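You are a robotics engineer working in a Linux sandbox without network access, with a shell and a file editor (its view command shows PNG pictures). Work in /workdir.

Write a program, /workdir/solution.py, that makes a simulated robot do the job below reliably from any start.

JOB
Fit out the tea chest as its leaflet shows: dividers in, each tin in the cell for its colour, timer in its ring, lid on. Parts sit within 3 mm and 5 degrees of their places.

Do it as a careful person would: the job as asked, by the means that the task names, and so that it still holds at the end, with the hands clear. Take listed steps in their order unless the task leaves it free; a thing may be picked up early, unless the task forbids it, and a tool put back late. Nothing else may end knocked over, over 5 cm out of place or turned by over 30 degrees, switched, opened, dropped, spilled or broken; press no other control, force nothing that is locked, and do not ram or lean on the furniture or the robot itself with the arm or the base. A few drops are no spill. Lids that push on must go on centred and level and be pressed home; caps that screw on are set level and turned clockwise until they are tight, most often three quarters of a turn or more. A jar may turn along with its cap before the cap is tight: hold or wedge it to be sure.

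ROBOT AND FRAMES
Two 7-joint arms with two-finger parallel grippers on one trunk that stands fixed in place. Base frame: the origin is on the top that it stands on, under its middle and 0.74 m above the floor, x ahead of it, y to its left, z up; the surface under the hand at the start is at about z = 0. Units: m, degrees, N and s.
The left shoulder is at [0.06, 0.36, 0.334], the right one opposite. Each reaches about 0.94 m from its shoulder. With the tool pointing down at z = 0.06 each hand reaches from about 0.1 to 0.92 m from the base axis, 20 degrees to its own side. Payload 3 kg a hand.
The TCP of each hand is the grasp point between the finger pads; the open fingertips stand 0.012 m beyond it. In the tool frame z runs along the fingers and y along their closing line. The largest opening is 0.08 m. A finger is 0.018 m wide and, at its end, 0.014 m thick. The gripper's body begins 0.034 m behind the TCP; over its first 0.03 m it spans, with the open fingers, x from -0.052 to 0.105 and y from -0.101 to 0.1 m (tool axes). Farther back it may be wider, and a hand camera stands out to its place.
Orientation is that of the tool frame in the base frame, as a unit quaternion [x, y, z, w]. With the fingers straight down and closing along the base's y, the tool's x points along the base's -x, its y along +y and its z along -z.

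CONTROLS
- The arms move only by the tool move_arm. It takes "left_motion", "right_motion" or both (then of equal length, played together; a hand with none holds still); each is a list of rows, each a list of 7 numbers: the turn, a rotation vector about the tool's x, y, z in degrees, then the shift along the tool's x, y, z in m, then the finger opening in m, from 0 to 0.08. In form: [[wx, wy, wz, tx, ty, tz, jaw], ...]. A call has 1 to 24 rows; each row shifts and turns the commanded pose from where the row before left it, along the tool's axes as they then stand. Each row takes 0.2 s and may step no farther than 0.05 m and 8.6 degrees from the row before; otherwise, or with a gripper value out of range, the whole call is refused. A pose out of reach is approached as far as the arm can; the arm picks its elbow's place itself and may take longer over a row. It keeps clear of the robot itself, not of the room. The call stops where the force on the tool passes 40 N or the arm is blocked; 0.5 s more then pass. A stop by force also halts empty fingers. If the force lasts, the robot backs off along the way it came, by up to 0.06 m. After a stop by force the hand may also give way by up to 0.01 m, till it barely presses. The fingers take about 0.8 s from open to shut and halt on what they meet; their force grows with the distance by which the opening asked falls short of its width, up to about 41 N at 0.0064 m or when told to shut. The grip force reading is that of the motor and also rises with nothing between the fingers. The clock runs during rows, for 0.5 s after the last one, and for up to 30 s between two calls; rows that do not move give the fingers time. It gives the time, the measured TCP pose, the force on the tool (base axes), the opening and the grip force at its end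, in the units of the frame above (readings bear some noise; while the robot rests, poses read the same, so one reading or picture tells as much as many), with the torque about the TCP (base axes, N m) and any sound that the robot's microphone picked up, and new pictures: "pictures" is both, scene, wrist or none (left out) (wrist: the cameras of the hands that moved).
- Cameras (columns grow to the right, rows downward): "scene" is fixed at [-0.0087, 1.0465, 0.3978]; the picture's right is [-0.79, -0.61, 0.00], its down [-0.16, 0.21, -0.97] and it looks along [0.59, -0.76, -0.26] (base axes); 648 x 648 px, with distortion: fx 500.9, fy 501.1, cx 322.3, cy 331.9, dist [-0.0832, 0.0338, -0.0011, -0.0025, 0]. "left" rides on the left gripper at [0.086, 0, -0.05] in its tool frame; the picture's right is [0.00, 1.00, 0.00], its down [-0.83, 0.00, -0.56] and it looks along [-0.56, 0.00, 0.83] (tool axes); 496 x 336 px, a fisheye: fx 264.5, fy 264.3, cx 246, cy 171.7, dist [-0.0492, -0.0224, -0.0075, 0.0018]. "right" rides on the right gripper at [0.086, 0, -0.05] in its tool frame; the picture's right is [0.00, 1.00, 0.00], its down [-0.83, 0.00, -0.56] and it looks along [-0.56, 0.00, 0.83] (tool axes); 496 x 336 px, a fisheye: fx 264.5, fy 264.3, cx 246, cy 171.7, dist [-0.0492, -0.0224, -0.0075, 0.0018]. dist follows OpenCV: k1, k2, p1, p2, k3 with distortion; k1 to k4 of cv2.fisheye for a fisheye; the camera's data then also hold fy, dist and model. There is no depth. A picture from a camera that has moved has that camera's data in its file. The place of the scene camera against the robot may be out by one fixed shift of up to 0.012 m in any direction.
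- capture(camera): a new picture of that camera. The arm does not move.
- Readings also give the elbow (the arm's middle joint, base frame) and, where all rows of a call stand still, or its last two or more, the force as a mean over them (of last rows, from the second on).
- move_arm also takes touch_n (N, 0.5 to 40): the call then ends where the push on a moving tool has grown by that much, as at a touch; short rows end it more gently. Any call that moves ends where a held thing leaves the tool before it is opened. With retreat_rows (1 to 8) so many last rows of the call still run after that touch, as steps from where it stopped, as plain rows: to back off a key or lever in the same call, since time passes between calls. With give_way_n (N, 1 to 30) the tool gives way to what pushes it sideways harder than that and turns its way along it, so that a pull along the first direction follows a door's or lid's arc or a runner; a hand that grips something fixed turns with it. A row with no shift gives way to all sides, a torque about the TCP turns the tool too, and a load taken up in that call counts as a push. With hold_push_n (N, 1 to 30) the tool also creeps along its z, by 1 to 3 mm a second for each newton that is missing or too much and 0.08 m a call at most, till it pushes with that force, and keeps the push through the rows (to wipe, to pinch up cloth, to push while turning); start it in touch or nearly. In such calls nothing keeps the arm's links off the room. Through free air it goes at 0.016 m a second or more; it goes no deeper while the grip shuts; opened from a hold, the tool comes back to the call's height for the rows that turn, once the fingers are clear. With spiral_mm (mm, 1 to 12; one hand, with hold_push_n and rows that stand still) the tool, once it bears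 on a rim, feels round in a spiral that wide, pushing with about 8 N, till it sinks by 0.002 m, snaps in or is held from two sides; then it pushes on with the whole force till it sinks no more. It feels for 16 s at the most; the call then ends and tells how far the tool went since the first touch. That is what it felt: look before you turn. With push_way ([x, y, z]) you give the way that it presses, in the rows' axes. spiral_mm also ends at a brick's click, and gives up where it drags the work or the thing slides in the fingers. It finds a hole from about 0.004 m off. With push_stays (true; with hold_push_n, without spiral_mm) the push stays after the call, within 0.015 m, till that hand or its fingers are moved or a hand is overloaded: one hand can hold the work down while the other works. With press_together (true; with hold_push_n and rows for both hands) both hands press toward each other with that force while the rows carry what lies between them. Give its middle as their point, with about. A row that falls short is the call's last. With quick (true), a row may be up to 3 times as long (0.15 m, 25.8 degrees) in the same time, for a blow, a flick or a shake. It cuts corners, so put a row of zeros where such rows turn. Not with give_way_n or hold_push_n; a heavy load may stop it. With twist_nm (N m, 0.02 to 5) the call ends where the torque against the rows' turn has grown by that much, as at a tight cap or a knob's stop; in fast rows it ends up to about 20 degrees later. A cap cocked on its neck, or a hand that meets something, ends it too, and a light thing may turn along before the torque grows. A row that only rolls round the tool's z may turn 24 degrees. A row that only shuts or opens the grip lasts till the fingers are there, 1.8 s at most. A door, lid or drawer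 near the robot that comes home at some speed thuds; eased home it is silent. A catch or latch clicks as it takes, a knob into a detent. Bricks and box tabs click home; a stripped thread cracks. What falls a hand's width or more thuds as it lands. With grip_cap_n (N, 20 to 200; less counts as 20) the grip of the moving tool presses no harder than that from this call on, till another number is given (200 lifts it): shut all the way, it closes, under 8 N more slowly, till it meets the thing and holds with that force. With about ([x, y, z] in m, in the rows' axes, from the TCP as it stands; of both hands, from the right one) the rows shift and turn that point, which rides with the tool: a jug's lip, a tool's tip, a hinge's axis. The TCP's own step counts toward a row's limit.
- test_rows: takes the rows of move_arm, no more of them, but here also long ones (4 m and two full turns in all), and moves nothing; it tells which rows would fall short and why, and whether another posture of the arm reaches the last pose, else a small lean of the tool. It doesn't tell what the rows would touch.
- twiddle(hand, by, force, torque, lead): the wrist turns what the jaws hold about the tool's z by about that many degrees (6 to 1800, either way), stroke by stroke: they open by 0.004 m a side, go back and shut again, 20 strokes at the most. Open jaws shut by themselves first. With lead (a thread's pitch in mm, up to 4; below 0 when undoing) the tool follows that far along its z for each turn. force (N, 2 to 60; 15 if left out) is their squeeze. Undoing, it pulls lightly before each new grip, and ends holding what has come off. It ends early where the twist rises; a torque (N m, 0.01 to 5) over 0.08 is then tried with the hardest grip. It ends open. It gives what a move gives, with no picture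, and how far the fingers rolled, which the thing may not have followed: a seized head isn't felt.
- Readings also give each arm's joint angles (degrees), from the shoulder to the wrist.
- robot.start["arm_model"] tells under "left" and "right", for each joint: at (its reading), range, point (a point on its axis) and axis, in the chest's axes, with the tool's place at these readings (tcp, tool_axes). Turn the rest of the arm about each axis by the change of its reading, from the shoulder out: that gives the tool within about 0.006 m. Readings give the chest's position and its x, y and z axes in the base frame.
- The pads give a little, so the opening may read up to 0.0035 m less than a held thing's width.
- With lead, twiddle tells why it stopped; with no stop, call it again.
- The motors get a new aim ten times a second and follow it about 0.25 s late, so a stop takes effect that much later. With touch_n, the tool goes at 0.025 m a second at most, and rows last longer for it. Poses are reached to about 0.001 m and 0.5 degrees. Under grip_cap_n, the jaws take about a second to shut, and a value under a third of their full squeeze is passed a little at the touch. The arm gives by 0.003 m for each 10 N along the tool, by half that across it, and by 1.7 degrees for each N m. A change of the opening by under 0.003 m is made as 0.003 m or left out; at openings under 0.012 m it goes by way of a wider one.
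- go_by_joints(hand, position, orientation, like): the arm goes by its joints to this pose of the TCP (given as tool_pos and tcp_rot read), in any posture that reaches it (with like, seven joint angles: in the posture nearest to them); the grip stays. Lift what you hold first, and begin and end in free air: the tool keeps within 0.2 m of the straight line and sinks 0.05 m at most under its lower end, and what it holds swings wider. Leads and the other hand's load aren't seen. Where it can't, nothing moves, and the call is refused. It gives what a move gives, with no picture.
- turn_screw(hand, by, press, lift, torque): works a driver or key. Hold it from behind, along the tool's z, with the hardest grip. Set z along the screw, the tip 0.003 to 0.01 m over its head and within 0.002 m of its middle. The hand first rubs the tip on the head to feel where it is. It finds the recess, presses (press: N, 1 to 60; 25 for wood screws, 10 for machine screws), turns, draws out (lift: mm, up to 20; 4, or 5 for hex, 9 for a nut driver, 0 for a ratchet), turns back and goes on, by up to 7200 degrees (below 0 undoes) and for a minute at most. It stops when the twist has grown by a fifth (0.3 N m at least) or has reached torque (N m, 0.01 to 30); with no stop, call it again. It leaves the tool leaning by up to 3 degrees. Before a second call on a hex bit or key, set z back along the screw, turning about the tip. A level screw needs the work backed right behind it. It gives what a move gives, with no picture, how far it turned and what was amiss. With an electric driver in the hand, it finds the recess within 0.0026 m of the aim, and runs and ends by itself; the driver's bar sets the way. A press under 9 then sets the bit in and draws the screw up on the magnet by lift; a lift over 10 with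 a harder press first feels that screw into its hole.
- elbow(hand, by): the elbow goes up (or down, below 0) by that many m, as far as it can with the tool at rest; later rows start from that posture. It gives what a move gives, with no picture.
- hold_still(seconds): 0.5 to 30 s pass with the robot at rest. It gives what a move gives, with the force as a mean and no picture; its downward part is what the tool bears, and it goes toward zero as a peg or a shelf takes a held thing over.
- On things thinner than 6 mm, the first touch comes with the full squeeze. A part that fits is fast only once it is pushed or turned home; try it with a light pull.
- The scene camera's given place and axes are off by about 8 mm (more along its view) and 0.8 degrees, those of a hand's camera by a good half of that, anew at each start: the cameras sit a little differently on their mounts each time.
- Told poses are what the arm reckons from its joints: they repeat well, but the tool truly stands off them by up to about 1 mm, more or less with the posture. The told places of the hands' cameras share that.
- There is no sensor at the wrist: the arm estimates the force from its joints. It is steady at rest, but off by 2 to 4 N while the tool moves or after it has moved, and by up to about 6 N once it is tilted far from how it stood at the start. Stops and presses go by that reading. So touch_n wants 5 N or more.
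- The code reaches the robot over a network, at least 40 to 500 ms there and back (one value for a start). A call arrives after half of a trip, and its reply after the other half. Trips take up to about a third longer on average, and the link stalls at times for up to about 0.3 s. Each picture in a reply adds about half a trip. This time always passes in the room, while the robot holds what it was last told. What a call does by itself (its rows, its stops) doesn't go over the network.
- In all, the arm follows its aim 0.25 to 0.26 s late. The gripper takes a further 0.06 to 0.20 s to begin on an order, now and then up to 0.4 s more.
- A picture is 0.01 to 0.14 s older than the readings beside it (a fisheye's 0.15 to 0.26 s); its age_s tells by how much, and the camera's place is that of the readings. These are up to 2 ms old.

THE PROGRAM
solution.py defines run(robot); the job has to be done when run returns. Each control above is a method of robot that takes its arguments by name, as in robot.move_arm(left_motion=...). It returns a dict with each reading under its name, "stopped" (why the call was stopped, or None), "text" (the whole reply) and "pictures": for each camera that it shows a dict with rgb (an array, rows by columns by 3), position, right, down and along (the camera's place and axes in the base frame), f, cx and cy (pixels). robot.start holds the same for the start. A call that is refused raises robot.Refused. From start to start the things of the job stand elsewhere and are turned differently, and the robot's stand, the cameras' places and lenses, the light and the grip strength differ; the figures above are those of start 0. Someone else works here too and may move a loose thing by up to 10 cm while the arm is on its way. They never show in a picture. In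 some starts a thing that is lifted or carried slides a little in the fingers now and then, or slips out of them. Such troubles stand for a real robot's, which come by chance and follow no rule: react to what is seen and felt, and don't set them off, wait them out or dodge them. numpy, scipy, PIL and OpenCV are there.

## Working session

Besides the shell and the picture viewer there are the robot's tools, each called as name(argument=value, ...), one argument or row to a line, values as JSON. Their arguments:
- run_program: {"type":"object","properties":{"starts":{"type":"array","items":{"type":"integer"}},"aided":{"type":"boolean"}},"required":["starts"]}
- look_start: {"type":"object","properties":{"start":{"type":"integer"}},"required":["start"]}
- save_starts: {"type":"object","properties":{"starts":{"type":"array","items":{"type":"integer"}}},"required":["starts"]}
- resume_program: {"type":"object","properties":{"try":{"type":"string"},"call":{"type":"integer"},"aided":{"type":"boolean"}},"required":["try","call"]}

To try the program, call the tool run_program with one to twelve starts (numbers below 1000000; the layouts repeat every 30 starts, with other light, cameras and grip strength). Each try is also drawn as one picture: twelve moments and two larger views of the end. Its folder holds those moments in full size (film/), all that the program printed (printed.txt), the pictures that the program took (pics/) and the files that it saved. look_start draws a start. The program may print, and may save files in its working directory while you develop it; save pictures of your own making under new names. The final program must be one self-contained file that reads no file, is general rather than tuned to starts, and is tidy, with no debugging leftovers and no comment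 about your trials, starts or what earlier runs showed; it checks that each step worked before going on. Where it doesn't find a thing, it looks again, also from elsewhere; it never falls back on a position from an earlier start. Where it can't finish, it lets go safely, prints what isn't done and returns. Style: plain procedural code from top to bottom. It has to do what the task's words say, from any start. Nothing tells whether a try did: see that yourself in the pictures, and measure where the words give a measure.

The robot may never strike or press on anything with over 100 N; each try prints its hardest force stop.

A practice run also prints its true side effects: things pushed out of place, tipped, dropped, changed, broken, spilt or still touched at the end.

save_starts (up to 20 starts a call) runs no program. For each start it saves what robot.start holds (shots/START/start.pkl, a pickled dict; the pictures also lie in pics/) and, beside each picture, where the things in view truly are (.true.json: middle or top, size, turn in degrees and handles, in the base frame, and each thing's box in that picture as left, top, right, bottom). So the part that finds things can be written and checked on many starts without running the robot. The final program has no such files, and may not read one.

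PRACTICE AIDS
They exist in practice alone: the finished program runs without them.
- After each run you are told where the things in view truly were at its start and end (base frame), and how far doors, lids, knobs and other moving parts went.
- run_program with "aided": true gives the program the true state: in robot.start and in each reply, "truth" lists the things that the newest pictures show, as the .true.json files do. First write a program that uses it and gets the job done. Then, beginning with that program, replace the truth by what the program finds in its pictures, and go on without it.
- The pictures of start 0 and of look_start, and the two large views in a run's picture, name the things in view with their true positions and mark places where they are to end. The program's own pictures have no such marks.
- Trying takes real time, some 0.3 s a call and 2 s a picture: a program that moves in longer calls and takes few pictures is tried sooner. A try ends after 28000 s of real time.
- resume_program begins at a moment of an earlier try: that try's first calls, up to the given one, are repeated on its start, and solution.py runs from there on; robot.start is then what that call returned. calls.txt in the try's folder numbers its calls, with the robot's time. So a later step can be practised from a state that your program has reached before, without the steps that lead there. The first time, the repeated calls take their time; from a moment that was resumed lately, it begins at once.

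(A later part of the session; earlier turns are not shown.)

```bash
cd /workdir && ls -la . src dev runs && wc -l src/*.py && cat dev/build.sh && cat src/a_head.py src/b_shapes.py
```

```text
.:
total 84
drwxr-xr-x  9 agent agent  4096 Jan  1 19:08 .
drwxr-xr-x 22 root  root   4096 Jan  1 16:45 ..
drwxr-xr-x  2 agent agent  4096 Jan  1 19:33 dev
drwxr-xr-x  2 agent agent  4096 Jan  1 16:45 pics
drwxr-xr-x 22 agent agent  4096 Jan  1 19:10 runs
drwxr-xr-x 32 agent agent  4096 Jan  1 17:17 shots
-rw-r--r--  1 agent agent 42989 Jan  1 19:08 solution.py
drwxr-xr-x  2 agent agent  4096 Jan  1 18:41 src
drwxr-xr-x  3 agent agent  4096 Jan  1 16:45 start0
drwxr-xr-x  2 agent agent  4096 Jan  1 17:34 v

dev:
total 96
drwxr-xr-x 2 agent agent  4096 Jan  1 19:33 .
drwxr-xr-x 9 agent agent  4096 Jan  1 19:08 ..
-rwxr-xr-x 1 agent agent   411 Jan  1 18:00 build.sh
-rw-r--r-- 1 agent agent  5173 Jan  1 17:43 geo.py
-rw-r--r-- 1 agent agent  2366 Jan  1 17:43 geo_chest.py
-rw-r--r-- 1 agent agent  1394 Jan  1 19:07 geo_chest2.py
-rw-r--r-- 1 agent agent  2174 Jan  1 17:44 geo_parts.py
-rw-r--r-- 1 agent agent  1699 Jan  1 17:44 geo_tin.py
-rw-r--r-- 1 agent agent  4333 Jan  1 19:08 hook_log.py
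-rw-r--r-- 1 agent agent  1859 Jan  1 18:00 hook_probe.py
-rw-r--r-- 1 agent agent   893 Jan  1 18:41 hook_truth.py
-rw-r--r-- 1 agent agent 17249 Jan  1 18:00 lay_data.py
-rw-r--r-- 1 agent agent  1219 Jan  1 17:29 layouts.py
-rw-r--r-- 1 agent agent  2625 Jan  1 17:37 motion.py
-rw-r--r-- 1 agent agent   630 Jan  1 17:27 sheet.py
-rwxr-xr-x 1 agent agent   314 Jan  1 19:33 tr.sh
-rw-r--r-- 1 agent agent  6991 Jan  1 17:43 vis0.py

runs:
total 88
drwxr-xr-x 22 agent agent 4096 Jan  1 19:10 .
drwxr-xr-x  9 agent agent 4096 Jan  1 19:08 ..
drwxr-xr-x  3 agent agent 4096 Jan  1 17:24 003_start1
drwxr-xr-x  4 agent agent 4096 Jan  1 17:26 004_start2
drwxr-xr-x  4 agent agent 4096 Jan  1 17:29 005_start25
drwxr-xr-x  4 agent agent 4096 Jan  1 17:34 006_start6
drwxr-xr-x  4 agent agent 4096 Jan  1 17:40 007_start6
drwxr-xr-x  4 agent agent 4096 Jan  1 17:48 008_start25
drwxr-xr-x  4 agent agent 4096 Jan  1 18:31 009_start25
drwxr-xr-x  4 agent agent 4096 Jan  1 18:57 010_start10
drwxr-xr-x  4 agent agent 4096 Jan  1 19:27 011_start0
drwxr-xr-x  4 agent agent 4096 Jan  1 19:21 011_start1
drwxr-xr-x  4 agent agent 4096 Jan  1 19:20 011_start12
drwxr-xr-x  4 agent agent 4096 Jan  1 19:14 011_start15
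drwxr-xr-x  4 agent agent 4096 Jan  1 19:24 011_start18
drwxr-xr-x  4 agent agent 4096 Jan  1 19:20 011_start21
drwxr-xr-x  4 agent agent 4096 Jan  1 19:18 011_start25
drwxr-xr-x  4 agent agent 4096 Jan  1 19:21 011_start28
drwxr-xr-x  4 agent agent 4096 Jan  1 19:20 011_start3
drwxr-xr-x  4 agent agent 4096 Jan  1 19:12 011_start4
drwxr-xr-x  4 agent agent 4096 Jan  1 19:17 011_start5
drwxr-xr-x  4 agent agent 4096 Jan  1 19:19 011_start9

src:
total 60
drwxr-xr-x 2 agent agent  4096 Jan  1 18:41 .
drwxr-xr-x 9 agent agent  4096 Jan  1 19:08 ..
-rw-r--r-- 1 agent agent  2889 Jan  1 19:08 a_head.py
-rw-r--r-- 1 agent agent  6144 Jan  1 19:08 b_shapes.py
-rw-r--r-- 1 agent agent 11497 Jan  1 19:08 c_fit.py
-rw-r--r-- 1 agent agent  4819 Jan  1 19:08 e_arms.py
-rw-r--r-- 1 agent agent  5763 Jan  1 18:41 f_plan.py
-rw-r--r-- 1 agent agent  1895 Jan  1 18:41 g_look.py
-rw-r--r-- 1 agent agent  4740 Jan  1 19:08 h_work.py
   91 src/a_head.py
  117 src/b_shapes.py
  201 src/c_fit.py
  101 src/e_arms.py
  104 src/f_plan.py
   46 src/g_look.py
  109 src/h_work.py
  769 total
#!/bin/bash
# build.sh [hook files...]
cd /workdir; rm -f solution.py
for f in src/[a-z]_*.py; do cat $f >> solution.py; printf '\n\n' >> solution.py; done
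for f in "$@"; do cat $f >> solution.py; printf '\n\n' >> solution.py; done
python - <<'P'
s=open('/workdir/solution.py').read().rstrip('\n')+'\n'; open('/workdir/solution.py','w').write(s); compile(s,'solution.py','exec'); print(s.count('\n'),'lines')
P
"""Fit out the tea chest as its leaflet shows: dividers, tins, timer, lid.

Each thing is modelled as a few convex solids. The hand cameras find it by its
colours and then fit the model's edges to the pictures. A part is fitted again
in the hand, together with the chest, just before it is set in.

Poses are 4 x 4 matrices in metres; the models' measures are in millimetres.
"""
import itertools

import cv2
import numpy as np
from numpy.linalg import inv, norm
from scipy.spatial import ConvexHull
from scipy.spatial.transform import Rotation

MM = 0.001
HANDS = ('left', 'right')
OTHER = {'left': 'right', 'right': 'left'}
SIDE = {'left': 1, 'right': -1}

# The leaflet's steps in their order: each part and its seat (x, y, z) in the
# chest's frame, where x runs toward the ring and y toward the back.
STEPS = {
    'long divider': (0, 0, 10),
    'first short divider': (-30.1, 0, 10),
    'second short divider': (30.1, 0, 10),
    'red tin': (-60.2, 30.1, 10),
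    'green tin': (0, 30.1, 10),
    'blue tin': (60.2, 30.1, 10),
    'yellow tin': (-60.2, -30.1, 10),
    'black tin': (0, -30.1, 10),
    'orange tin': (60.2, -30.1, 10),
    'timer': (124.1, 0, 10),
    'lid': (0, 0, 54),
}
TINS = [name for name in STEPS if name.endswith('tin')]

COLOURS = {
    'ground': (140, 145, 125), 'paper': (170, 165, 150), 'dark': (70, 42, 30),
    'light': (150, 118, 72), 'band': (48, 32, 25), 'brass': (165, 125, 40),
    'glass': (130, 135, 125), 'label': (175, 165, 135), 'red': (140, 30, 35),
    'green': (40, 110, 45), 'blue': (30, 60, 135), 'yellow': (175, 145, 20),
    'black': (32, 32, 32), 'orange': (185, 78, 20),
}


# ---------------------------------------------------------------- geometry

def frame(position=(0, 0, 0), yaw=0.0, pitch=0.0, roll=0.0):
    pose = np.eye(4)
    pose[:3, :3] = Rotation.from_euler('ZYX', [yaw, pitch, roll], degrees=True).as_matrix()
    pose[:3, 3] = position
    return pose


def twist(six):
    """The pose for a shift and a rotation vector."""
    pose = np.eye(4)
    pose[:3, :3] = Rotation.from_rotvec(six[3:]).as_matrix()
    pose[:3, 3] = six[:3]
    return pose


def untwist(pose):
    return np.concatenate([pose[:3, 3], Rotation.from_matrix(pose[:3, :3]).as_rotvec()])


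def apply(pose, points):
    return points @ pose[:3, :3].T + pose[:3, 3]


def shifted(pose, x=0.0, y=0.0, z=0.0):
    moved = pose.copy()
    moved[:3, 3] += (x, y, z)
    return moved


def apart(one, other):
    """The distance (m) and the angle (degrees) between two poses."""
    six = untwist(inv(one) @ other)
    return norm(six[:3]), np.degrees(norm(six[3:]))


def heading(pose):
    return np.degrees(np.arctan2(pose[1, 0], pose[0, 0]))


def spread(shift_mm, turn_degrees):
    """Standard deviations for the six parts of a twist."""
    return np.concatenate([np.broadcast_to(shift_mm, 3) * MM, np.radians(np.broadcast_to(turn_degrees, 3))])
# ------------------------------------------------------------------ models

def solid(corners_mm, material):
    """A convex solid. Edges of the material 'unsure' are never measured."""
    corners = np.array(corners_mm, float) * MM
    hull = ConvexHull(corners)
    planes, face = np.unique(np.round(hull.equations, 6) + 0.0, axis=0, return_inverse=True)
    face = face.ravel()
    edges = np.array([(*np.delete(triangle, k), face[i], face[j])
                      for i, triangle in enumerate(hull.simplices)
                      for k, j in enumerate(hull.neighbors[i]) if i < j and face[i] != face[j]])
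    wire = np.vstack([np.linspace(corners[a], corners[b], 2 + int(norm(corners[a] - corners[b]) / 0.005))
                      for a, b in edges[:, :2]])
    _, distinct = np.unique(np.round(wire / 0.003), axis=0, return_index=True)
    middle = (corners.min(0) + corners.max(0)) / 2
    return {'corners': corners, 'planes': planes, 'edges': edges, 'wire': wire[distinct], 'material': material,
            'middle': middle, 'radius': norm(corners - middle, axis=1).max()}


def box(xs, ys, zs):
    return list(itertools.product(xs, ys, zs))


def lathe(profile, sides=24):
    """Corners of a round body from its (radius, height) pairs."""
    grown = 2 / (1 + np.cos(np.pi / sides))
    return [(grown * radius * np.cos(angle), grown * radius * np.sin(angle), z)
            for radius, z in profile for angle in np.arange(sides) * 2 * np.pi / sides]


def chest_model():
    solids = [solid(box((-97.45, 97.45), (-67.55, 67.55), (2, 10)), 'dark'),
              solid(box((97.45, 145), (-30.1, 30.1), (2, 9.7)), 'dark'),
              solid(box((-22, 22), (-68, -67.5), (17, 47)), 'unsure')]
    for side in (-1, 1):
        solids.append(solid(box((-97.45, 97.45), (side * 61.1, side * 67.55), (2.1, 53.9)), 'dark'))
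        solids.append(solid(box((side * 91.1, side * 97.45), (-61.1, 61.1), (2.1, 53.9)), 'dark'))
        for span in ((-90.2, -32.8), (-27.4, 27.4), (32.8, 90.2)):
            solids.append(solid(box(span, (side * 58.25, side * 61), (10, 61.3)), 'light'))
        for span in ((-60.2, -2.7), (2.7, 60.2)):
            solids.append(solid(box((side * 88.25, side * 91), span, (10, 61.3)), 'light'))
    ring = ((15.2, 9.7), (16.7, 9.7), (16.7, 22.6), (15.95, 23.1), (15.2, 22.6))
    for angles in np.radians([(start, start + 18) for start in range(0, 360, 18)]):
        solids.append(solid([(124.1 + r * np.cos(a), r * np.sin(a), z) for a in angles for r, z in ring], 'brass'))
    return solids


def divider_model(pieces, clips):
    """From its pieces (x span, z span); the tray's clips hide its foot at two places."""
    solids = []
    for span, (low, high) in pieces:
        solids.append(solid(box(span, (-2, 2), (low, min(high, 46.7))), 'light'))
        if high > 46.7:
            solids.append(solid(box(span, (-2, 2), (46.7, high)), 'band'))
    return solids + [solid(box((x - 9, x + 9), (-2.2, 2.2), (0, 16)), 'unsure') for x in (-clips, clips)]


def tin_model(colour):
    bulges = [np.array(way) / norm(way) * 3.5 + 22.5 for way in box((0, 1), (0, 1), (0, 1))[1:-1]]
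    body = [np.multiply(signs, bulge + (1, 1, 0)) + (0, 0, 26)
            for signs in box((-1, 1), (-1, 1), (-1, 1)) for bulge in bulges]
    solids = [solid(body, colour), solid(lathe([(17, 55.5), (17, 72), (16, 73)]), colour),
              solid(lathe([(17, 52), (17, 55.5)]), 'unsure')]
    for face in ((-27.1, -27), (27, 27.1)):
        solids += [solid(box((-20, 20), face, (21, 35)), 'label'), solid(box(face, (-20, 20), (21, 35)), 'label')]
    return solids


def lid_model():
    return [solid(box((-97.3, 97.3), (-67.3, 67.3), (0, 37)), 'dark'),
            solid(lathe([(14, 54), (14, 58), (12, 60)]), 'brass'),
            solid(lathe([(14, 37), (14, 54)]), 'unsure')]


def timer_model():
    return [solid(lathe([(13, 64), (13, 69), (12, 70)]), 'brass'),
            solid(lathe([(13, 0), (13, 5), (12, 6)]), 'brass'),
            solid(lathe([(11.5, 6), (11.5, 64)]), 'glass')]


def hand_model(opening):
    """The fingers come first, then the body, the camera and the wrist."""
    solids = []
    for side in (-1, 1):
        tip, knuckle = side * (opening / MM / 2 + np.array([(0, 14.5), (0, 28)]))
        solids.append(solid(box((-9.5, 9.5), tip, (-11, 12.5)), 'unsure'))
        solids.append(solid(box((-10, 10), tip, (-10,)) + box((-12, 12), knuckle, (-38,)), 'unsure'))
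    return solids + HAND_BODY


HAND_BODY = [solid(box((-32, 32), (-102, 102), (-105, -35)), 'unsure'),
             solid(box((-53, -30), (-45, 45), (-85, -42)), 'unsure'),
             solid(box((30, 106), (-25, 25), (-85, -34)), 'unsure'),
             solid(lathe([(50, -100), (60, -200), (60, -290)], 12), 'unsure')]
LONG_PIECES = [((-91, 91), (0, 25)), ((-91, -32.7), (25, 50)), ((-27.5, 27.5), (25, 50)), ((32.7, 91), (25, 50))]
SHORT_PIECES = [((-60.8, 60.8), (25, 50)), ((-60.8, -2.6), (0, 25)), ((2.6, 60.8), (0, 25))]
MODELS = {
    'chest': chest_model(),
    'long divider': divider_model(LONG_PIECES, 55),
    'first short divider': divider_model(SHORT_PIECES, 36),
    'second short divider': divider_model(SHORT_PIECES, 36),
    **{name: tin_model(name.split()[0]) for name in TINS},
    'timer': timer_model(),
    'lid': lid_model(),
    'leaflet': [solid([(x, y, z) for x in (-210, 210) for y, z in ((-96, 0), (97, 0), (97, 265), (90, 265))], 'paper')],
}
# Coarser shapes, for keeping clear of things.
BULK = {
    **{name: [solid(np.vstack([part['corners'] for part in solids]) / MM, 'unsure')] for name, solids in MODELS.items()},
    **{name: [solid(box((-27, 27), (-27, 27), (0, 52)), 'unsure'), solid(lathe([(17, 52), (17, 73)], 16), 'unsure')]
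       for name in TINS},
    'lid': [MODELS['lid'][0], solid(lathe([(14, 37), (14, 60)], 16), 'unsure')],
    'chest': [solid(box(xs, ys, (0, top)), 'unsure') for xs, ys, top in (
        ((-97.4, 97.4), (-67.4, 67.4), 10), ((97.4, 145), (-30, 30), 10), ((107, 141), (-17, 17), 23.5),
        ((-97.4, -88.4), (-67.4, 67.4), 62), ((88.4, 97.4), (-67.4, 67.4), 62),
        ((-97.4, 97.4), (-67.4, -58.4), 62), ((-97.4, 97.4), (58.4, 67.4), 62))],
}
```

```bash
cd /workdir && cat src/c_fit.py
```

```text
# ---------------------------------------------------------------- pictures

def tool_pose(job, hand):
    reading = job['reading']
    pose = frame(reading[hand + '_tool_pos'])
    pose[:3, :3] = Rotation.from_quat(reading[hand + '_tcp_rot']).as_matrix()
    return pose


def where(job, name, view=None):
    """A thing's pose in the base frame; it may ride on a hand or on the chest."""
    thing = job['things'][name]
    if thing['on'] in HANDS:
        return (view['tools'][thing['on']] if view else tool_pose(job, thing['on'])) @ thing['pose']
    return where(job, 'chest') @ thing['pose'] if thing['on'] == 'chest' else thing['pose']


def note(job, name, pose, on=None):
    """Keep a thing's base-frame pose, relative to what it rides on."""
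    carrier = np.eye(4) if on is None else where(job, on) if on == 'chest' else tool_pose(job, on)
    job['things'][name] = {'pose': inv(carrier) @ pose, 'on': on}


def photograph(job, hand):
    """A picture from a hand at rest, with all that is needed to measure in it."""
    picture = job['robot'].capture(camera=hand)['pictures'][hand]
    u, _, vt = np.linalg.svd(np.column_stack([picture['right'], picture['down'], picture['along']]))
    told = frame(picture['position'])
    told[:3, :3] = u @ vt
    angles = np.linspace(0, 1.3, 600)
    radii = angles * np.polyval([*picture['dist'][::-1], 1], angles ** 2)
    return {'hand': hand, 'told': told, 'sway': np.eye(4), 'rgb': picture['rgb'].astype(np.float32),
            'focal': np.array([picture['f'], picture['fy']]), 'centre': np.array([picture['cx'], picture['cy']]),
            'angles': angles, 'radii': radii, 'tools': {each: tool_pose(job, each) for each in HANDS},
            'hands': {each: hand_model(job['reading'][each + '_gripper_width']) for each in HANDS}}


def camera_pose(job, view):
    return view['told'] @ job['mount'][view['hand']] @ view['sway']


def project(view, points):
    """Pixels for points in the camera's frame."""
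    across = np.hypot(points[..., 0], points[..., 1]) + 1e-12
    radius = np.interp(np.arctan2(across, points[..., 2]), view['angles'], view['radii'], right=9.0)
    return points[..., :2] * (radius / across)[..., None] * view['focal'] + view['centre']


def rays(view, pixels):
    offset = (pixels - view['centre']) / view['focal']
    radius = norm(offset, axis=-1, keepdims=True) + 1e-12
    angle = np.interp(radius, view['radii'], view['angles'])
    return np.concatenate([offset * np.sin(angle) / radius, np.cos(angle)], -1)


def in_picture(view, pixels, margin=5):
    size = np.array(view['rgb'].shape[1::-1])
    return (np.all((pixels > margin) & (pixels < size - 1 - margin), -1)
            & (norm((pixels - view['centre']) / view['focal'], axis=-1) < 0.9))


def sample(image, pixels):
    grid = pixels.reshape(len(pixels), -1, 2).astype(np.float32)
    values = cv2.remap(image, grid[..., 0], grid[..., 1], cv2.INTER_LINEAR, borderMode=cv2.BORDER_REPLICATE)
    return values.reshape(*pixels.shape[:-1], *image.shape[2:])


def scene(job, view, without=None):
    """The hands and the known things, each as (pose in the camera's frame, solids)."""
    to_camera = inv(camera_pose(job, view))
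    return ([(to_camera @ view['tools'][hand], view['hands'][hand]) for hand in HANDS]
            + [(to_camera @ where(job, name, view), MODELS[name]) for name in job['things'] if name != without])


def cast(bodies, directions):
    """For each ray from the camera the number of the first solid that it meets, or -1."""
    nearest, met = np.full(len(directions), np.inf), np.full(len(directions), -1)
    number = -1
    for pose, solids in bodies:
        eye, ways = inv(pose)[:3, 3], directions @ pose[:3, :3]
        for part in solids:
            number += 1
            toward = part['middle'] - eye
            along = ways @ toward
            close = np.flatnonzero((toward @ toward - along ** 2 < part['radius'] ** 2) & (along > -part['radius']))
            if len(close):
                slope = ways[close] @ part['planes'][:, :3].T
                reach = -(part['planes'] @ [*eye, 1]) / np.where(np.abs(slope) < 1e-12, 1e-12, slope)
                enter = np.where(slope < 0, reach, -np.inf).max(1)
                leave = np.where(slope >= 0, reach, np.inf).min(1)
                hit = (enter < leave) & (enter > 0) & (enter < nearest[close])
                nearest[close[hit]], met[close[hit]] = enter[hit], number
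    return met


# ------------------------------------------------------------ fitting edges

def rim_points(view, pose, solids):
    """Points every three pixels along the solids' silhouettes: place, outward way, tangent, solid's number."""
    eye, found = inv(pose)[:3, 3], [np.empty((0, 10))]
    for number, part in enumerate(solids):
        facing = part['planes'] @ [*eye, 1] > 0
        edges = part['edges'][facing[part['edges'][:, 2]] != facing[part['edges'][:, 3]]]
        if len(edges):
            starts, ends = part['corners'][edges[:, 0]], part['corners'][edges[:, 1]]
            outward = np.cross(starts - eye, ends - eye)
            lengths = norm(outward, axis=1) / norm(starts - eye, axis=1) / norm(ends - eye, axis=1) * view['focal'][0]
            stations = np.arange(1.5, lengths.sum() - 1e-6, 3.0)
            k = np.searchsorted(np.cumsum(lengths), stations)
            points = ends[k] + (starts - ends)[k] * ((np.cumsum(lengths)[k] - stations) / lengths[k])[:, None]
            outward = outward[k] * np.sign(np.sum(outward[k] * (points - part['middle']), 1))[:, None]
            found.append(np.column_stack([points, outward, (ends - starts)[k], np.full(len(k), number)]))
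    found = np.vstack(found)
    return found[:, :3], found[:, 3:6], found[:, 6:9], found[:, 9]


def outline(job, view, name):
    """The points of a thing's edges that this view shows between two different materials."""
    pose = inv(camera_pose(job, view)) @ where(job, name, view)
    points, outward, tangents, owners = rim_points(view, pose, MODELS[name])
    pixels = project(view, apply(pose, points))
    along, out = (project(view, apply(pose, points + 1e-4 * way / (norm(way, axis=1, keepdims=True) + 1e-15))) - pixels
                  for way in (tangents, outward))
    along /= norm(along, axis=1, keepdims=True) + 1e-12
    normals = along[:, ::-1] * (1, -1)
    normals *= np.sign(np.sum(normals * out, 1))[:, None]
    shown = np.flatnonzero(in_picture(view, pixels))
    probes = np.stack([(pixels + a * normals + b * along)[shown]
                       for size, b in ((0.4, 0), (2.2, 0), (1, 2), (1, -2)) for a in (-size, size)], 1)
    bodies = [(pose, MODELS[name])] + scene(job, view, without=name)
    met = cast(bodies, rays(view, probes).reshape(-1, 3)).reshape(-1, 8)
    materials = np.array([part['material'] for _, solids in bodies for part in solids] + ['ground'])[met]
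    clean = ((met[:, 0] == owners[shown]) & (materials[:, 0] != materials[:, 1]) & np.all(materials != 'unsure', 1)
             & np.all(materials[:, 0::2] == materials[:, :1], 1) & np.all(materials[:, 1::2] == materials[:, 1:2], 1))
    colours = np.log(np.array([[COLOURS[each] for each in pair] for pair in materials[clean, :2]]).reshape(-1, 2, 3) + 12.0)
    contrast = colours[:, 1] - colours[:, 0]
    contrast -= 0.7 * contrast.mean(1, keepdims=True)
    keep = shown[clean]
    return {'pose': pose, 'points': points[keep], 'pixels': pixels[keep], 'normals': normals[keep],
            'contrast': contrast / norm(contrast, axis=1, keepdims=True)}


def measure(view, edge, reach):
    """How far along its normal each edge point lies from the edge in the picture, and how strong that is."""
    normals, rows = edge['normals'], np.arange(len(edge['normals']))
    stations = np.arange(-reach - 3, reach + 3.01, 0.5)
    line = edge['pixels'][:, None] + stations[:, None] * normals[:, None]
    profile = sum(sample(view['rgb'], line + k * (normals[:, ::-1] * (1, -1))[:, None]) for k in (-1, 0, 1)) / 3
    level = np.einsum('nrc,nc->nr', np.log(profile + 12), edge['contrast'])
    rise, stations = (level[:, 4:] - level[:, :-4])[:, 4:-4], stations[6:-6]
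    best = np.argmax(rise * np.exp(-0.5 * (stations / (0.9 * reach)) ** 2), 1)
    # Blur acts on linear light, so the edge's middle is found there.
    window = (profile[rows[:, None], best[:, None] + np.arange(13)] / 255) ** 2.2
    level = np.einsum('nrc,nc->nr', window, window[:, 9:12].mean(1) - window[:, 1:4].mean(1))
    slope = level[:, 2:] - level[:, :-2]
    peak = np.argmax(slope[:, 2:-2], 1) + 2
    weight = np.maximum(slope - 0.45 * slope[rows, peak][:, None], 0) * (np.abs(np.arange(11) - peak[:, None]) <= 4)
    return stations[best] + 0.5 * (weight @ (np.arange(11) - 5)) / (weight.sum(1) + 1e-12), rise[rows, best]


def fit(job, views, freedom, reaches=(5, 3, 2), calibrate=False):
    """Move the things named in freedom, each within its spread, till their edges lie on those in the views.

    Returns for each the number of its edge points in view and the share of them that the pictures bear out.
    """
    things = job['things']
    slots = [(things[name], 'pose', things[name]['pose'], loose) for name, loose in freedom.items()]
    slots += [(view, 'sway', np.eye(4), spread(0.15, 0.015) if view['hand'] == views[0]['hand'] else spread(2, 0.2))
              for view in views]
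    if calibrate:
        slots.append((job['mount'], views[0]['hand'], np.eye(4), spread(4, 0.6)))
    stiffness = np.concatenate([slot[3] for slot in slots]) ** -2.0
    for reach in reaches:
        blocks, offsets, owners = [np.empty((0, 6 * len(slots)))], [[]], [[]]
        for (v, view), (t, name) in itertools.product(enumerate(views), enumerate(freedom)):
            edge = outline(job, view, name)
            if len(edge['points']):
                offset, strength = measure(view, edge, reach)
                seen = apply(edge['pose'], edge['points'])
                gradient = np.column_stack([np.sum((project(view, seen + 1e-5 * axis) - edge['pixels']) * edge['normals'], 1)
                                            for axis in np.eye(3)]) / 1e-5
                own = gradient @ edge['pose'][:3, :3]
                block = np.zeros((len(seen), len(slots), 6))
                block[:, t] = np.hstack([own, np.cross(edge['points'], own)])
                block[:, len(freedom) + v] = -np.hstack([gradient, np.cross(seen, gradient)])
                if calibrate:
                    block[:, -1] = block[:, len(freedom) + v]
                blocks.append(block.reshape(len(seen), -1))
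                offsets.append(np.where(strength > 0.1, offset, 1e3))
                owners.append(np.full(len(seen), t))
        jacobian, offsets, owners = np.vstack(blocks), np.concatenate(offsets), np.concatenate(owners)
        strayed = np.concatenate([untwist(inv(expected) @ holder[key]) for holder, key, expected, _ in slots])
        step = np.zeros(len(strayed))
        for width in np.geomspace(reach, max(0.5, reach / 6), 8):
            weighted = jacobian.T / (1 + ((offsets - jacobian @ step) / width) ** 2) ** 2
            step = np.linalg.solve(weighted @ jacobian + np.diag(stiffness), weighted @ offsets - stiffness * strayed)
        for (holder, key, _, _), six in zip(slots, step.reshape(-1, 6)):
            holder[key] = holder[key] @ twist(six)
    borne_out = np.abs(offsets - jacobian @ step) < 0.8
    return {name: (np.sum(owners == t), np.sum(borne_out[owners == t]) / max(1, np.sum(owners == t)))
            for t, name in enumerate(freedom)}
```

```bash
cd /workdir && cat src/e_arms.py src/f_plan.py src/g_look.py src/h_work.py
```

```text
# -------------------------------------------------------------------- arms

FINGERS_DOWN = np.diag([-1.0, 1.0, -1.0, 1.0])
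CAMERA_IN_TOOL = frame((0.086, 0, -0.05), 0, -34.2)


def hand_frame(position, yaw, pitch=0.0):
    """Fingers down; with a pitch the wrist leans toward the yaw and the camera, on the other side, rises."""
    return frame(position, yaw, pitch) @ FINGERS_DOWN


def viewpoint(target, distance, yaw, pitch):
    """The tool's pose that has the target in the middle of its picture."""
    return hand_frame(target, yaw, pitch) @ CAMERA_IN_TOOL @ frame((0, 0, -distance)) @ inv(CAMERA_IN_TOOL)


def shoulder(job, hand):
    return np.array(job['robot'].start['arm_model'][hand]['point'][0][:2])


def wrist_middle(job, hand, pose):
    """The yaw at which the last joint is in the middle of its range."""
    x, y = apply(pose, np.array([0, 0, -0.2]))[:2] - shoulder(job, hand)
    return np.degrees(np.arctan2(y, x)) - 45 * SIDE[hand]


def hand_angles(job, hand, pose):
    """Yaw, pitch and roll, with the yaw counted the way that the wrist can turn."""
    yaw, pitch, roll = Rotation.from_matrix((pose @ FINGERS_DOWN)[:3, :3]).as_euler('ZYX', degrees=True)
    middle = wrist_middle(job, hand, pose)
    return np.array([(yaw - middle + 180) % 360 - 180 + middle, pitch, roll])


def divide(job, hand, path, step, turn):
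    """The path's poses with others between, at most a step and a turn apart."""
    poses = [path[0]]
    for start, end in zip(path, path[1:]):
        first, last = hand_angles(job, hand, start), hand_angles(job, hand, end)
        count = int(max(norm(end[:3, 3] - start[:3, 3]) / step, norm(last - first) / turn)) + 1
        poses += [frame(start[:3, 3] + share * (end[:3, 3] - start[:3, 3]), *(first + share * (last - first))) @ FINGERS_DOWN
                  for share in np.arange(1, count + 1) / count]
    return poses


def rows_through(poses, jaw):
    steps = [untwist(inv(start) @ end) for start, end in zip(poses, poses[1:])]
    return [[*np.degrees(six[3:]).tolist(), *six[:3].tolist(), float(jaw)] for six in steps]


def reachable(job, hand, path):
    poses = divide(job, hand, [job['aim'][hand], *path], 1.0, 50)
    answer = job['robot'].test_rows(**{hand + '_motion': rows_through(poses, job['jaw'][hand])[:24]})
    return 'fall short' not in answer['text']


def move(job, hand, path, step=0.04, **options):
    """Take the tool through the poses and let it come to rest. Tells whether it got there."""
    poses = divide(job, hand, [job['aim'][hand], *path], step, 7.5)
    rows = rows_through(poses + poses[-1:] * 2, job['jaw'][hand])
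    for first in range(0, len(rows), 24):
        job['reading'] = job['robot'].move_arm(**{hand + '_motion': rows[first:first + 24]}, **options)
        distance, angle = apart(poses[min(first + 24, len(poses) - 1)], tool_pose(job, hand))
        if job['reading']['stopped'] or distance > 0.006 or angle > 3:
            job['aim'][hand] = tool_pose(job, hand)
            return False
    job['aim'][hand] = poses[-1]
    return True


def raise_elbow(job, hand):
    """Work near its base swings an arm's elbow aside; put it back up."""
    if job['reading'][hand + '_elbow'][2] < 0.6 or abs(job['reading'][hand + '_joint angles'][2]) > 30:
        job['reading'] = job['robot'].elbow(hand=hand, by=0.4)
        job['aim'][hand] = tool_pose(job, hand)


def set_jaw(job, hand, opening):
    """Drive the fingers and give the opening at which they came to rest."""
    job['jaw'][hand] = opening
    job['reading'] = job['robot'].move_arm(**{hand + '_motion': [[0, 0, 0, 0, 0, 0, float(opening)]] * 3})
    return job['reading'][hand + '_gripper_width']


def gap(pose, solids, bodies, most=0.03):
    """The least distance between these solids and the bodies, each (pose, solids); below 0 where they overlap."""
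    middles, radii = np.array([part['middle'] for part in solids]), np.array([part['radius'] for part in solids])
    for other_pose, others in bodies:
        into_other = inv(other_pose) @ pose
        offsets = apply(into_other, middles)[:, None] - [other['middle'] for other in others]
        near = norm(offsets, axis=2) - radii[:, None] - [other['radius'] for other in others] < most
        for i, j in zip(*np.nonzero(near)):
            for across, first, second in ((into_other, solids[i], others[j]), (inv(into_other), others[j], solids[i])):
                heights = apply(across, first['wire']) @ second['planes'][:, :3].T + second['planes'][:, 3]
                most = min(most, heights.max(1).min())
    return most


def obstacles(job, hand, without=()):
    bodies = [(where(job, name), BULK[name]) for name, thing in job['things'].items()
              if thing['on'] != hand and name not in without]
    return bodies + [(tool_pose(job, OTHER[hand]), hand_model(0.08))]
# ---------------------------------------------------------------- planning

def load_of(job, hand):
    """What the hand holds, as a list of (pose in the tool's frame, solids)."""
    return [(thing['pose'], BULK[name]) for name, thing in job['things'].items() if thing['on'] == hand]


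def room(job, hand, poses, moving, without=(), most=0.01):
    """The least gap that the moving bodies, given in the tool's frame, keep along the tool's poses."""
    bodies = obstacles(job, hand, without)
    for pose, (own, solids) in itertools.product(poses, moving):
        most = gap(pose @ own, solids, bodies, most)
    return most


def route(job, hand, start, end, load, extra=0.0):
    """Up over the things, out from the arm's own base, across, in again and down."""
    tops = [apply(where(job, name), part['corners'])[:, 2].max() for name, thing in job['things'].items()
            if thing['on'] not in HANDS and name != 'leaflet' for part in BULK[name]]
    level = max([0.08] + tops) + 0.015 + extra
    raised, drawn_out = [], []
    for pose in (start, end):
        lowest = min(apply(pose @ own, part['corners'])[:, 2].min()
                     for own, solids in [(np.eye(4), hand_model(0.0))] + load for part in solids)
        raised.append(shifted(pose, z=max(0, level - lowest)))
        radial = pose[:2, 3] - shoulder(job, hand)
        drawn_out.append(shifted(raised[-1], *radial * max(0, 0.3 / norm(radial) - 1)))
    if apart(start, end)[0] < 0.12 and apart(start, end)[1] < 20:
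        return [*raised, end]
    return [raised[0], *drawn_out, raised[1], end]


def clear_route(job, hand, start, end, load, without=()):
    """A route whose crossing part touches nothing, or None."""
    moving = [(np.eye(4), hand_model(0.08))] + load
    for extra in (0.0, 0.06, 0.16):
        path = route(job, hand, start, end, load, extra)
        if room(job, hand, divide(job, hand, path[:-1], 0.03, 15), moving, without) > 0.008:
            return path
    return None


def within_wrist(job, hand, pose):
    return abs(hand_angles(job, hand, pose)[0] - wrist_middle(job, hand, pose)) < 150


def travel(job, hand, end, step=0.04):
    """Go to a pose in free air by a route that is clear and within reach. Tells whether it got there."""
    path = within_wrist(job, hand, end) and clear_route(job, hand, job['aim'][hand], end, load_of(job, hand))
    return bool(path) and reachable(job, hand, path) and move(job, hand, path, step)


def grips(name):
    """Ways to hold a part, each (cost, tool's pose in the part's frame), and its width between the fingers."""
    if 'divider' in name:
        places = (40, 50, 60, 70, 78, 86) if 'long' in name else (27, 36, 45, 54)
        return [((along - places[0]) / 20 + abs(pitch - 25) / 10, frame(yaw=yaw) @ hand_frame((along * MM, 0, 0.048), 0, pitch))
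                for along in places for pitch in (5, 15, 25, 32, 39, 46, 54, 62) for yaw in (0, 180)], 0.004
    if name == 'lid':
        return [(abs(abs(yaw) - 90) / 30 + rank, hand_frame((0, 0, 0.056), yaw, pitch))
                for rank, pitch in enumerate((10, 0, 25)) for yaw in range(-180, 180, 30)], 0.028
    height, width = (0.072, 0.034) if name in TINS else (0.067, 0.026)
    return [(rank + abs(yaw % 90 - 45) / -90, hand_frame((0, 0, height), yaw, pitch))
            for rank, pitch in enumerate((10, 0, 25, 35, 45)) for yaw in range(-180, 180, 15)], width


def seats(name):
    """The poses in the chest's frame in which a part sits right."""
    yaws = (range(0, 360, 15) if name == 'timer' else (0, 90, 180, 270) if name in TINS
            else (90, 270) if 'short' in name else (0, 180))
    return [frame(np.array(STEPS[name]) * MM, yaw) for yaw in yaws]


def settings(job, hand, name, grip, start):
    """Ways to set in a part held by this grip, the best first: its seat, and how far above it the hand must let go."""
    hand_shape = [(np.eye(4), hand_model(grips(name)[1] + 0.008))]
    ends = [(seat, where(job, 'chest') @ seat @ grip) for seat in seats(name)]
    ends = [(seat, end) for seat, end in ends if within_wrist(job, hand, end)]
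    ends.sort(key=lambda each: abs(hand_angles(job, hand, each[1])[0] - wrist_middle(job, hand, each[1]))
              + 0.5 * abs(hand_angles(job, hand, each[1])[0] - hand_angles(job, hand, start)[0]))
    for early, (seat, end) in itertools.product((0.0, 0.006, 0.012, 0.02), ends):
        if room(job, hand, [shifted(end, z=early + up) for up in (0, 0.015, 0.03)], hand_shape, [name]) > 0.0015:
            yield seat, early


def plan_grasp(job, hand, name):
    """The handiest grasp from which the part can also be lifted, carried and set in: (tool's pose, opening)."""
    options, width = grips(name)
    pose = where(job, name)
    options = [(cost + abs(hand_angles(job, hand, pose @ grip)[0] - wrist_middle(job, hand, pose @ grip) - 45 * SIDE[hand]) / 120, grip)
               for cost, grip in options if within_wrist(job, hand, pose @ grip)]
    options.sort(key=lambda option: option[0])
    for opening, (_, grip) in itertools.product((width + 0.018, width + 0.009), options):
        grasp, load = pose @ grip, [(inv(grip), BULK[name])]
        if room(job, hand, [shifted(grasp, z=up) for up in (0, 0.015, 0.03)], [(np.eye(4), hand_model(opening))]) < 0.003:
            continue
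        way_in = clear_route(job, hand, job['aim'][hand], grasp, [])
        if not way_in or not reachable(job, hand, way_in):
            continue
        for seat, early in itertools.islice(settings(job, hand, name, grip, grasp), 2):
            way_on = clear_route(job, hand, grasp, shifted(where(job, 'chest') @ seat @ grip, z=early), load, [name])
            if way_on and reachable(job, hand, way_in + way_on):
                return grasp, opening
    return None
# ----------------------------------------------------------------- looking

STANDING = spread((4, 4, 0.7), (0.3, 0.3, 4))
TILTED = spread((4, 4, 3), (4, 4, 5))
HELD = spread(2, 2)
FIRM = spread(0.15, 0.1)


def rest_pose(hand):
    return hand_frame((0.30, 0.60 * SIDE[hand], 0.34), 0)


def look_over(job, hand, target, distance, swing=40):
    """Pictures of a place from three sides."""
    x, y = target[:2] - shoulder(job, hand)
    facing, views = np.clip(np.degrees(np.arctan2(y, x)), -30, 30), []
    for yaw, pitch in ((facing - swing, 18), (facing, 46), (facing + swing, 18)):
        for back in (0.0, 0.06):
            if travel(job, hand, viewpoint(target, distance + back, yaw, pitch)):
                views.append(photograph(job, hand))
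                break
    return views


def confirmed(result):
    count, share = result
    return count >= 25 and share >= 0.6


def survey(job):
    """Find the chest, learn from it how each camera sits on its mount, and find all the parts."""
    for hand in HANDS:
        raised = shifted(job['aim'][hand], z=max(0, 0.35 - job['aim'][hand][2, 3]))
        move(job, hand, [raised, hand_frame((0.38, raised[1, 3], 0.35), 0), rest_pose(hand)])
    for hand in ('left', 'right'):
        views = look_over(job, hand, np.array([0.33, 0.04, 0]), 0.36)
        if 'chest' not in job['things']:
            search(job, views, 'chest')
            search(job, views, 'leaflet')
        views += look_over(job, hand, apply(where(job, 'chest'), np.array([0.02, 0, 0.03])), 0.22, 60)
        fit(job, views, {'chest': spread((10, 10, 0.3), (0.05, 0.05, 5))}, (12, 8, 5, 3, 2), calibrate=True)
        views += look_over(job, hand, np.array([0.33, 0.36 * SIDE[hand], 0]), 0.36)
        for name in STEPS:
            if (name in TINS) == (hand == 'left'):
                search(job, views[-3:], name)
        travel(job, hand, rest_pose(hand))
# ----------------------------------------------------------------- working

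def pick_up(job, hand, name):
    plan = plan_grasp(job, hand, name)
    if plan is None:
        return False
    grasp, opening = plan
    grip, width = inv(where(job, name)) @ grasp, grips(name)[1]
    job['jaw'][hand] = opening
    if not travel(job, hand, shifted(grasp, z=0.06)):
        return False
    for height in (0.025, 0.0):
        if not confirmed(fit(job, [photograph(job, hand)], {name: STANDING}, (6, 4, 2))[name]):
            return False
        if not move(job, hand, [shifted(where(job, name) @ grip, z=height)], 0.005, touch_n=9):
            return False
    if abs(set_jaw(job, hand, 0.0) - width) > 0.003:
        return False
    note(job, name, where(job, name), hand)
    return move(job, hand, [shifted(job['aim'][hand], z=0.025)], 0.008)


def watch(job, hand, target):
    """A picture of the target from the other hand, which then withdraws."""
    watcher, views = OTHER[hand], []
    job['jaw'][watcher] = 0.08
    for distance, yaw in itertools.product((0.26, 0.29, 0.33), (100, 115, 85)):
        pose = viewpoint(target, distance, yaw * SIDE[hand], -34)
        if room(job, watcher, [pose], [(np.eye(4), hand_model(0.08))], most=0.03) >= 0.025 and travel(job, watcher, pose):
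            views = [photograph(job, watcher)]
            break
    travel(job, watcher, rest_pose(watcher))
    raise_elbow(job, watcher)
    return views


def approach(job, hand, target, heights):
    """Come down to the last height above the target pose, taking out the arm's own error on the way."""
    for height in heights:
        if not move(job, hand, [shifted(target, z=height)], 0.003, touch_n=8):
            return False
    return True


def set_in(job, hand, name):
    thing = job['things'][name]
    entry = {'lid': 0.008, 'timer': 0.0135}.get(name, 0.052)
    for seat, early in settings(job, hand, name, inv(thing['pose']), job['aim'][hand]):
        end = shifted(where(job, 'chest') @ seat @ inv(thing['pose']), z=early)
        path = clear_route(job, hand, job['aim'][hand], end, load_of(job, hand))
        if path and reachable(job, hand, path):
            break
    else:
        return False

    def target():
        return where(job, 'chest') @ seat @ inv(thing['pose'])

    if 'divider' in name or name == 'lid':
        shown = shifted(where(job, 'chest') @ seat, z=0.035 if name == 'lid' else entry + 0.012)
        if 'long' in name:
            shown = shown @ frame(yaw=-80)
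        if not travel(job, hand, shown @ inv(thing['pose']), 0.03):
            return False
        views = [photograph(job, hand)] + watch(job, hand, apply(shown, np.array([0, 0, 0.01])))
        fit(job, views, {name: HELD, 'chest': STANDING}, (8, 5, 3, 2))
        move(job, hand, [shifted(target(), z=entry + 0.014)], 0.02)
    elif not travel(job, hand, shifted(target(), z=entry + 0.014), 0.03):
        return False
    if name != 'lid':
        fit(job, [photograph(job, hand)], {name: FIRM if 'divider' in name else HELD, 'chest': STANDING}, (8, 5, 3, 2))
    approach(job, hand, target(), (entry + 0.008,))
    approach(job, hand, target(), (entry + 0.002,))
    approach(job, hand, target(), (early + 0.0007,))
    if name == 'lid':
        move(job, hand, [shifted(job['aim'][hand], z=-0.012)], 0.002, touch_n=22)
    pose = where(job, name)
    set_jaw(job, hand, grips(name)[1] + 0.008)
    note(job, name, where(job, 'chest') @ seat, 'chest')
    move(job, hand, [shifted(job['aim'][hand], z=0.03)], 0.01)
    job['jaw'][hand] = 0.08
    raise_elbow(job, hand)
    if travel(job, hand, viewpoint(apply(where(job, 'chest'), np.array([0.02, 0, 0.05])), 0.2, -40 * SIDE[hand], 18)):
        fit(job, [photograph(job, hand)], {name: HELD, 'chest': STANDING}, (8, 5, 3, 2))
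    return True


def run(robot):
    job = {'robot': robot, 'reading': robot.start, 'things': {}, 'jaw': dict.fromkeys(HANDS, 0.08),
           'mount': dict.fromkeys(HANDS, np.eye(4))}
    job['aim'] = {hand: tool_pose(job, hand) for hand in HANDS}
    survey(job)
    last = 'right'
    for name in STEPS:
        hand = 'left' if name in TINS else 'right'
        if hand != last:
            travel(job, last, rest_pose(last))
        last = hand
        for attempt in range(2):
            if pick_up(job, hand, name):
                break
            set_jaw(job, hand, grips(name)[1] + 0.018)
            place = where(job, name)[:3, 3]
            note(job, name, where(job, name))
            search(job, look_over(job, hand, place * (1, 1, 0), 0.33), name)
        if not (job['things'][name]['on'] == hand and set_in(job, hand, name)):
            print('not done:', name)
            return
    travel(job, last, rest_pose(last))
```

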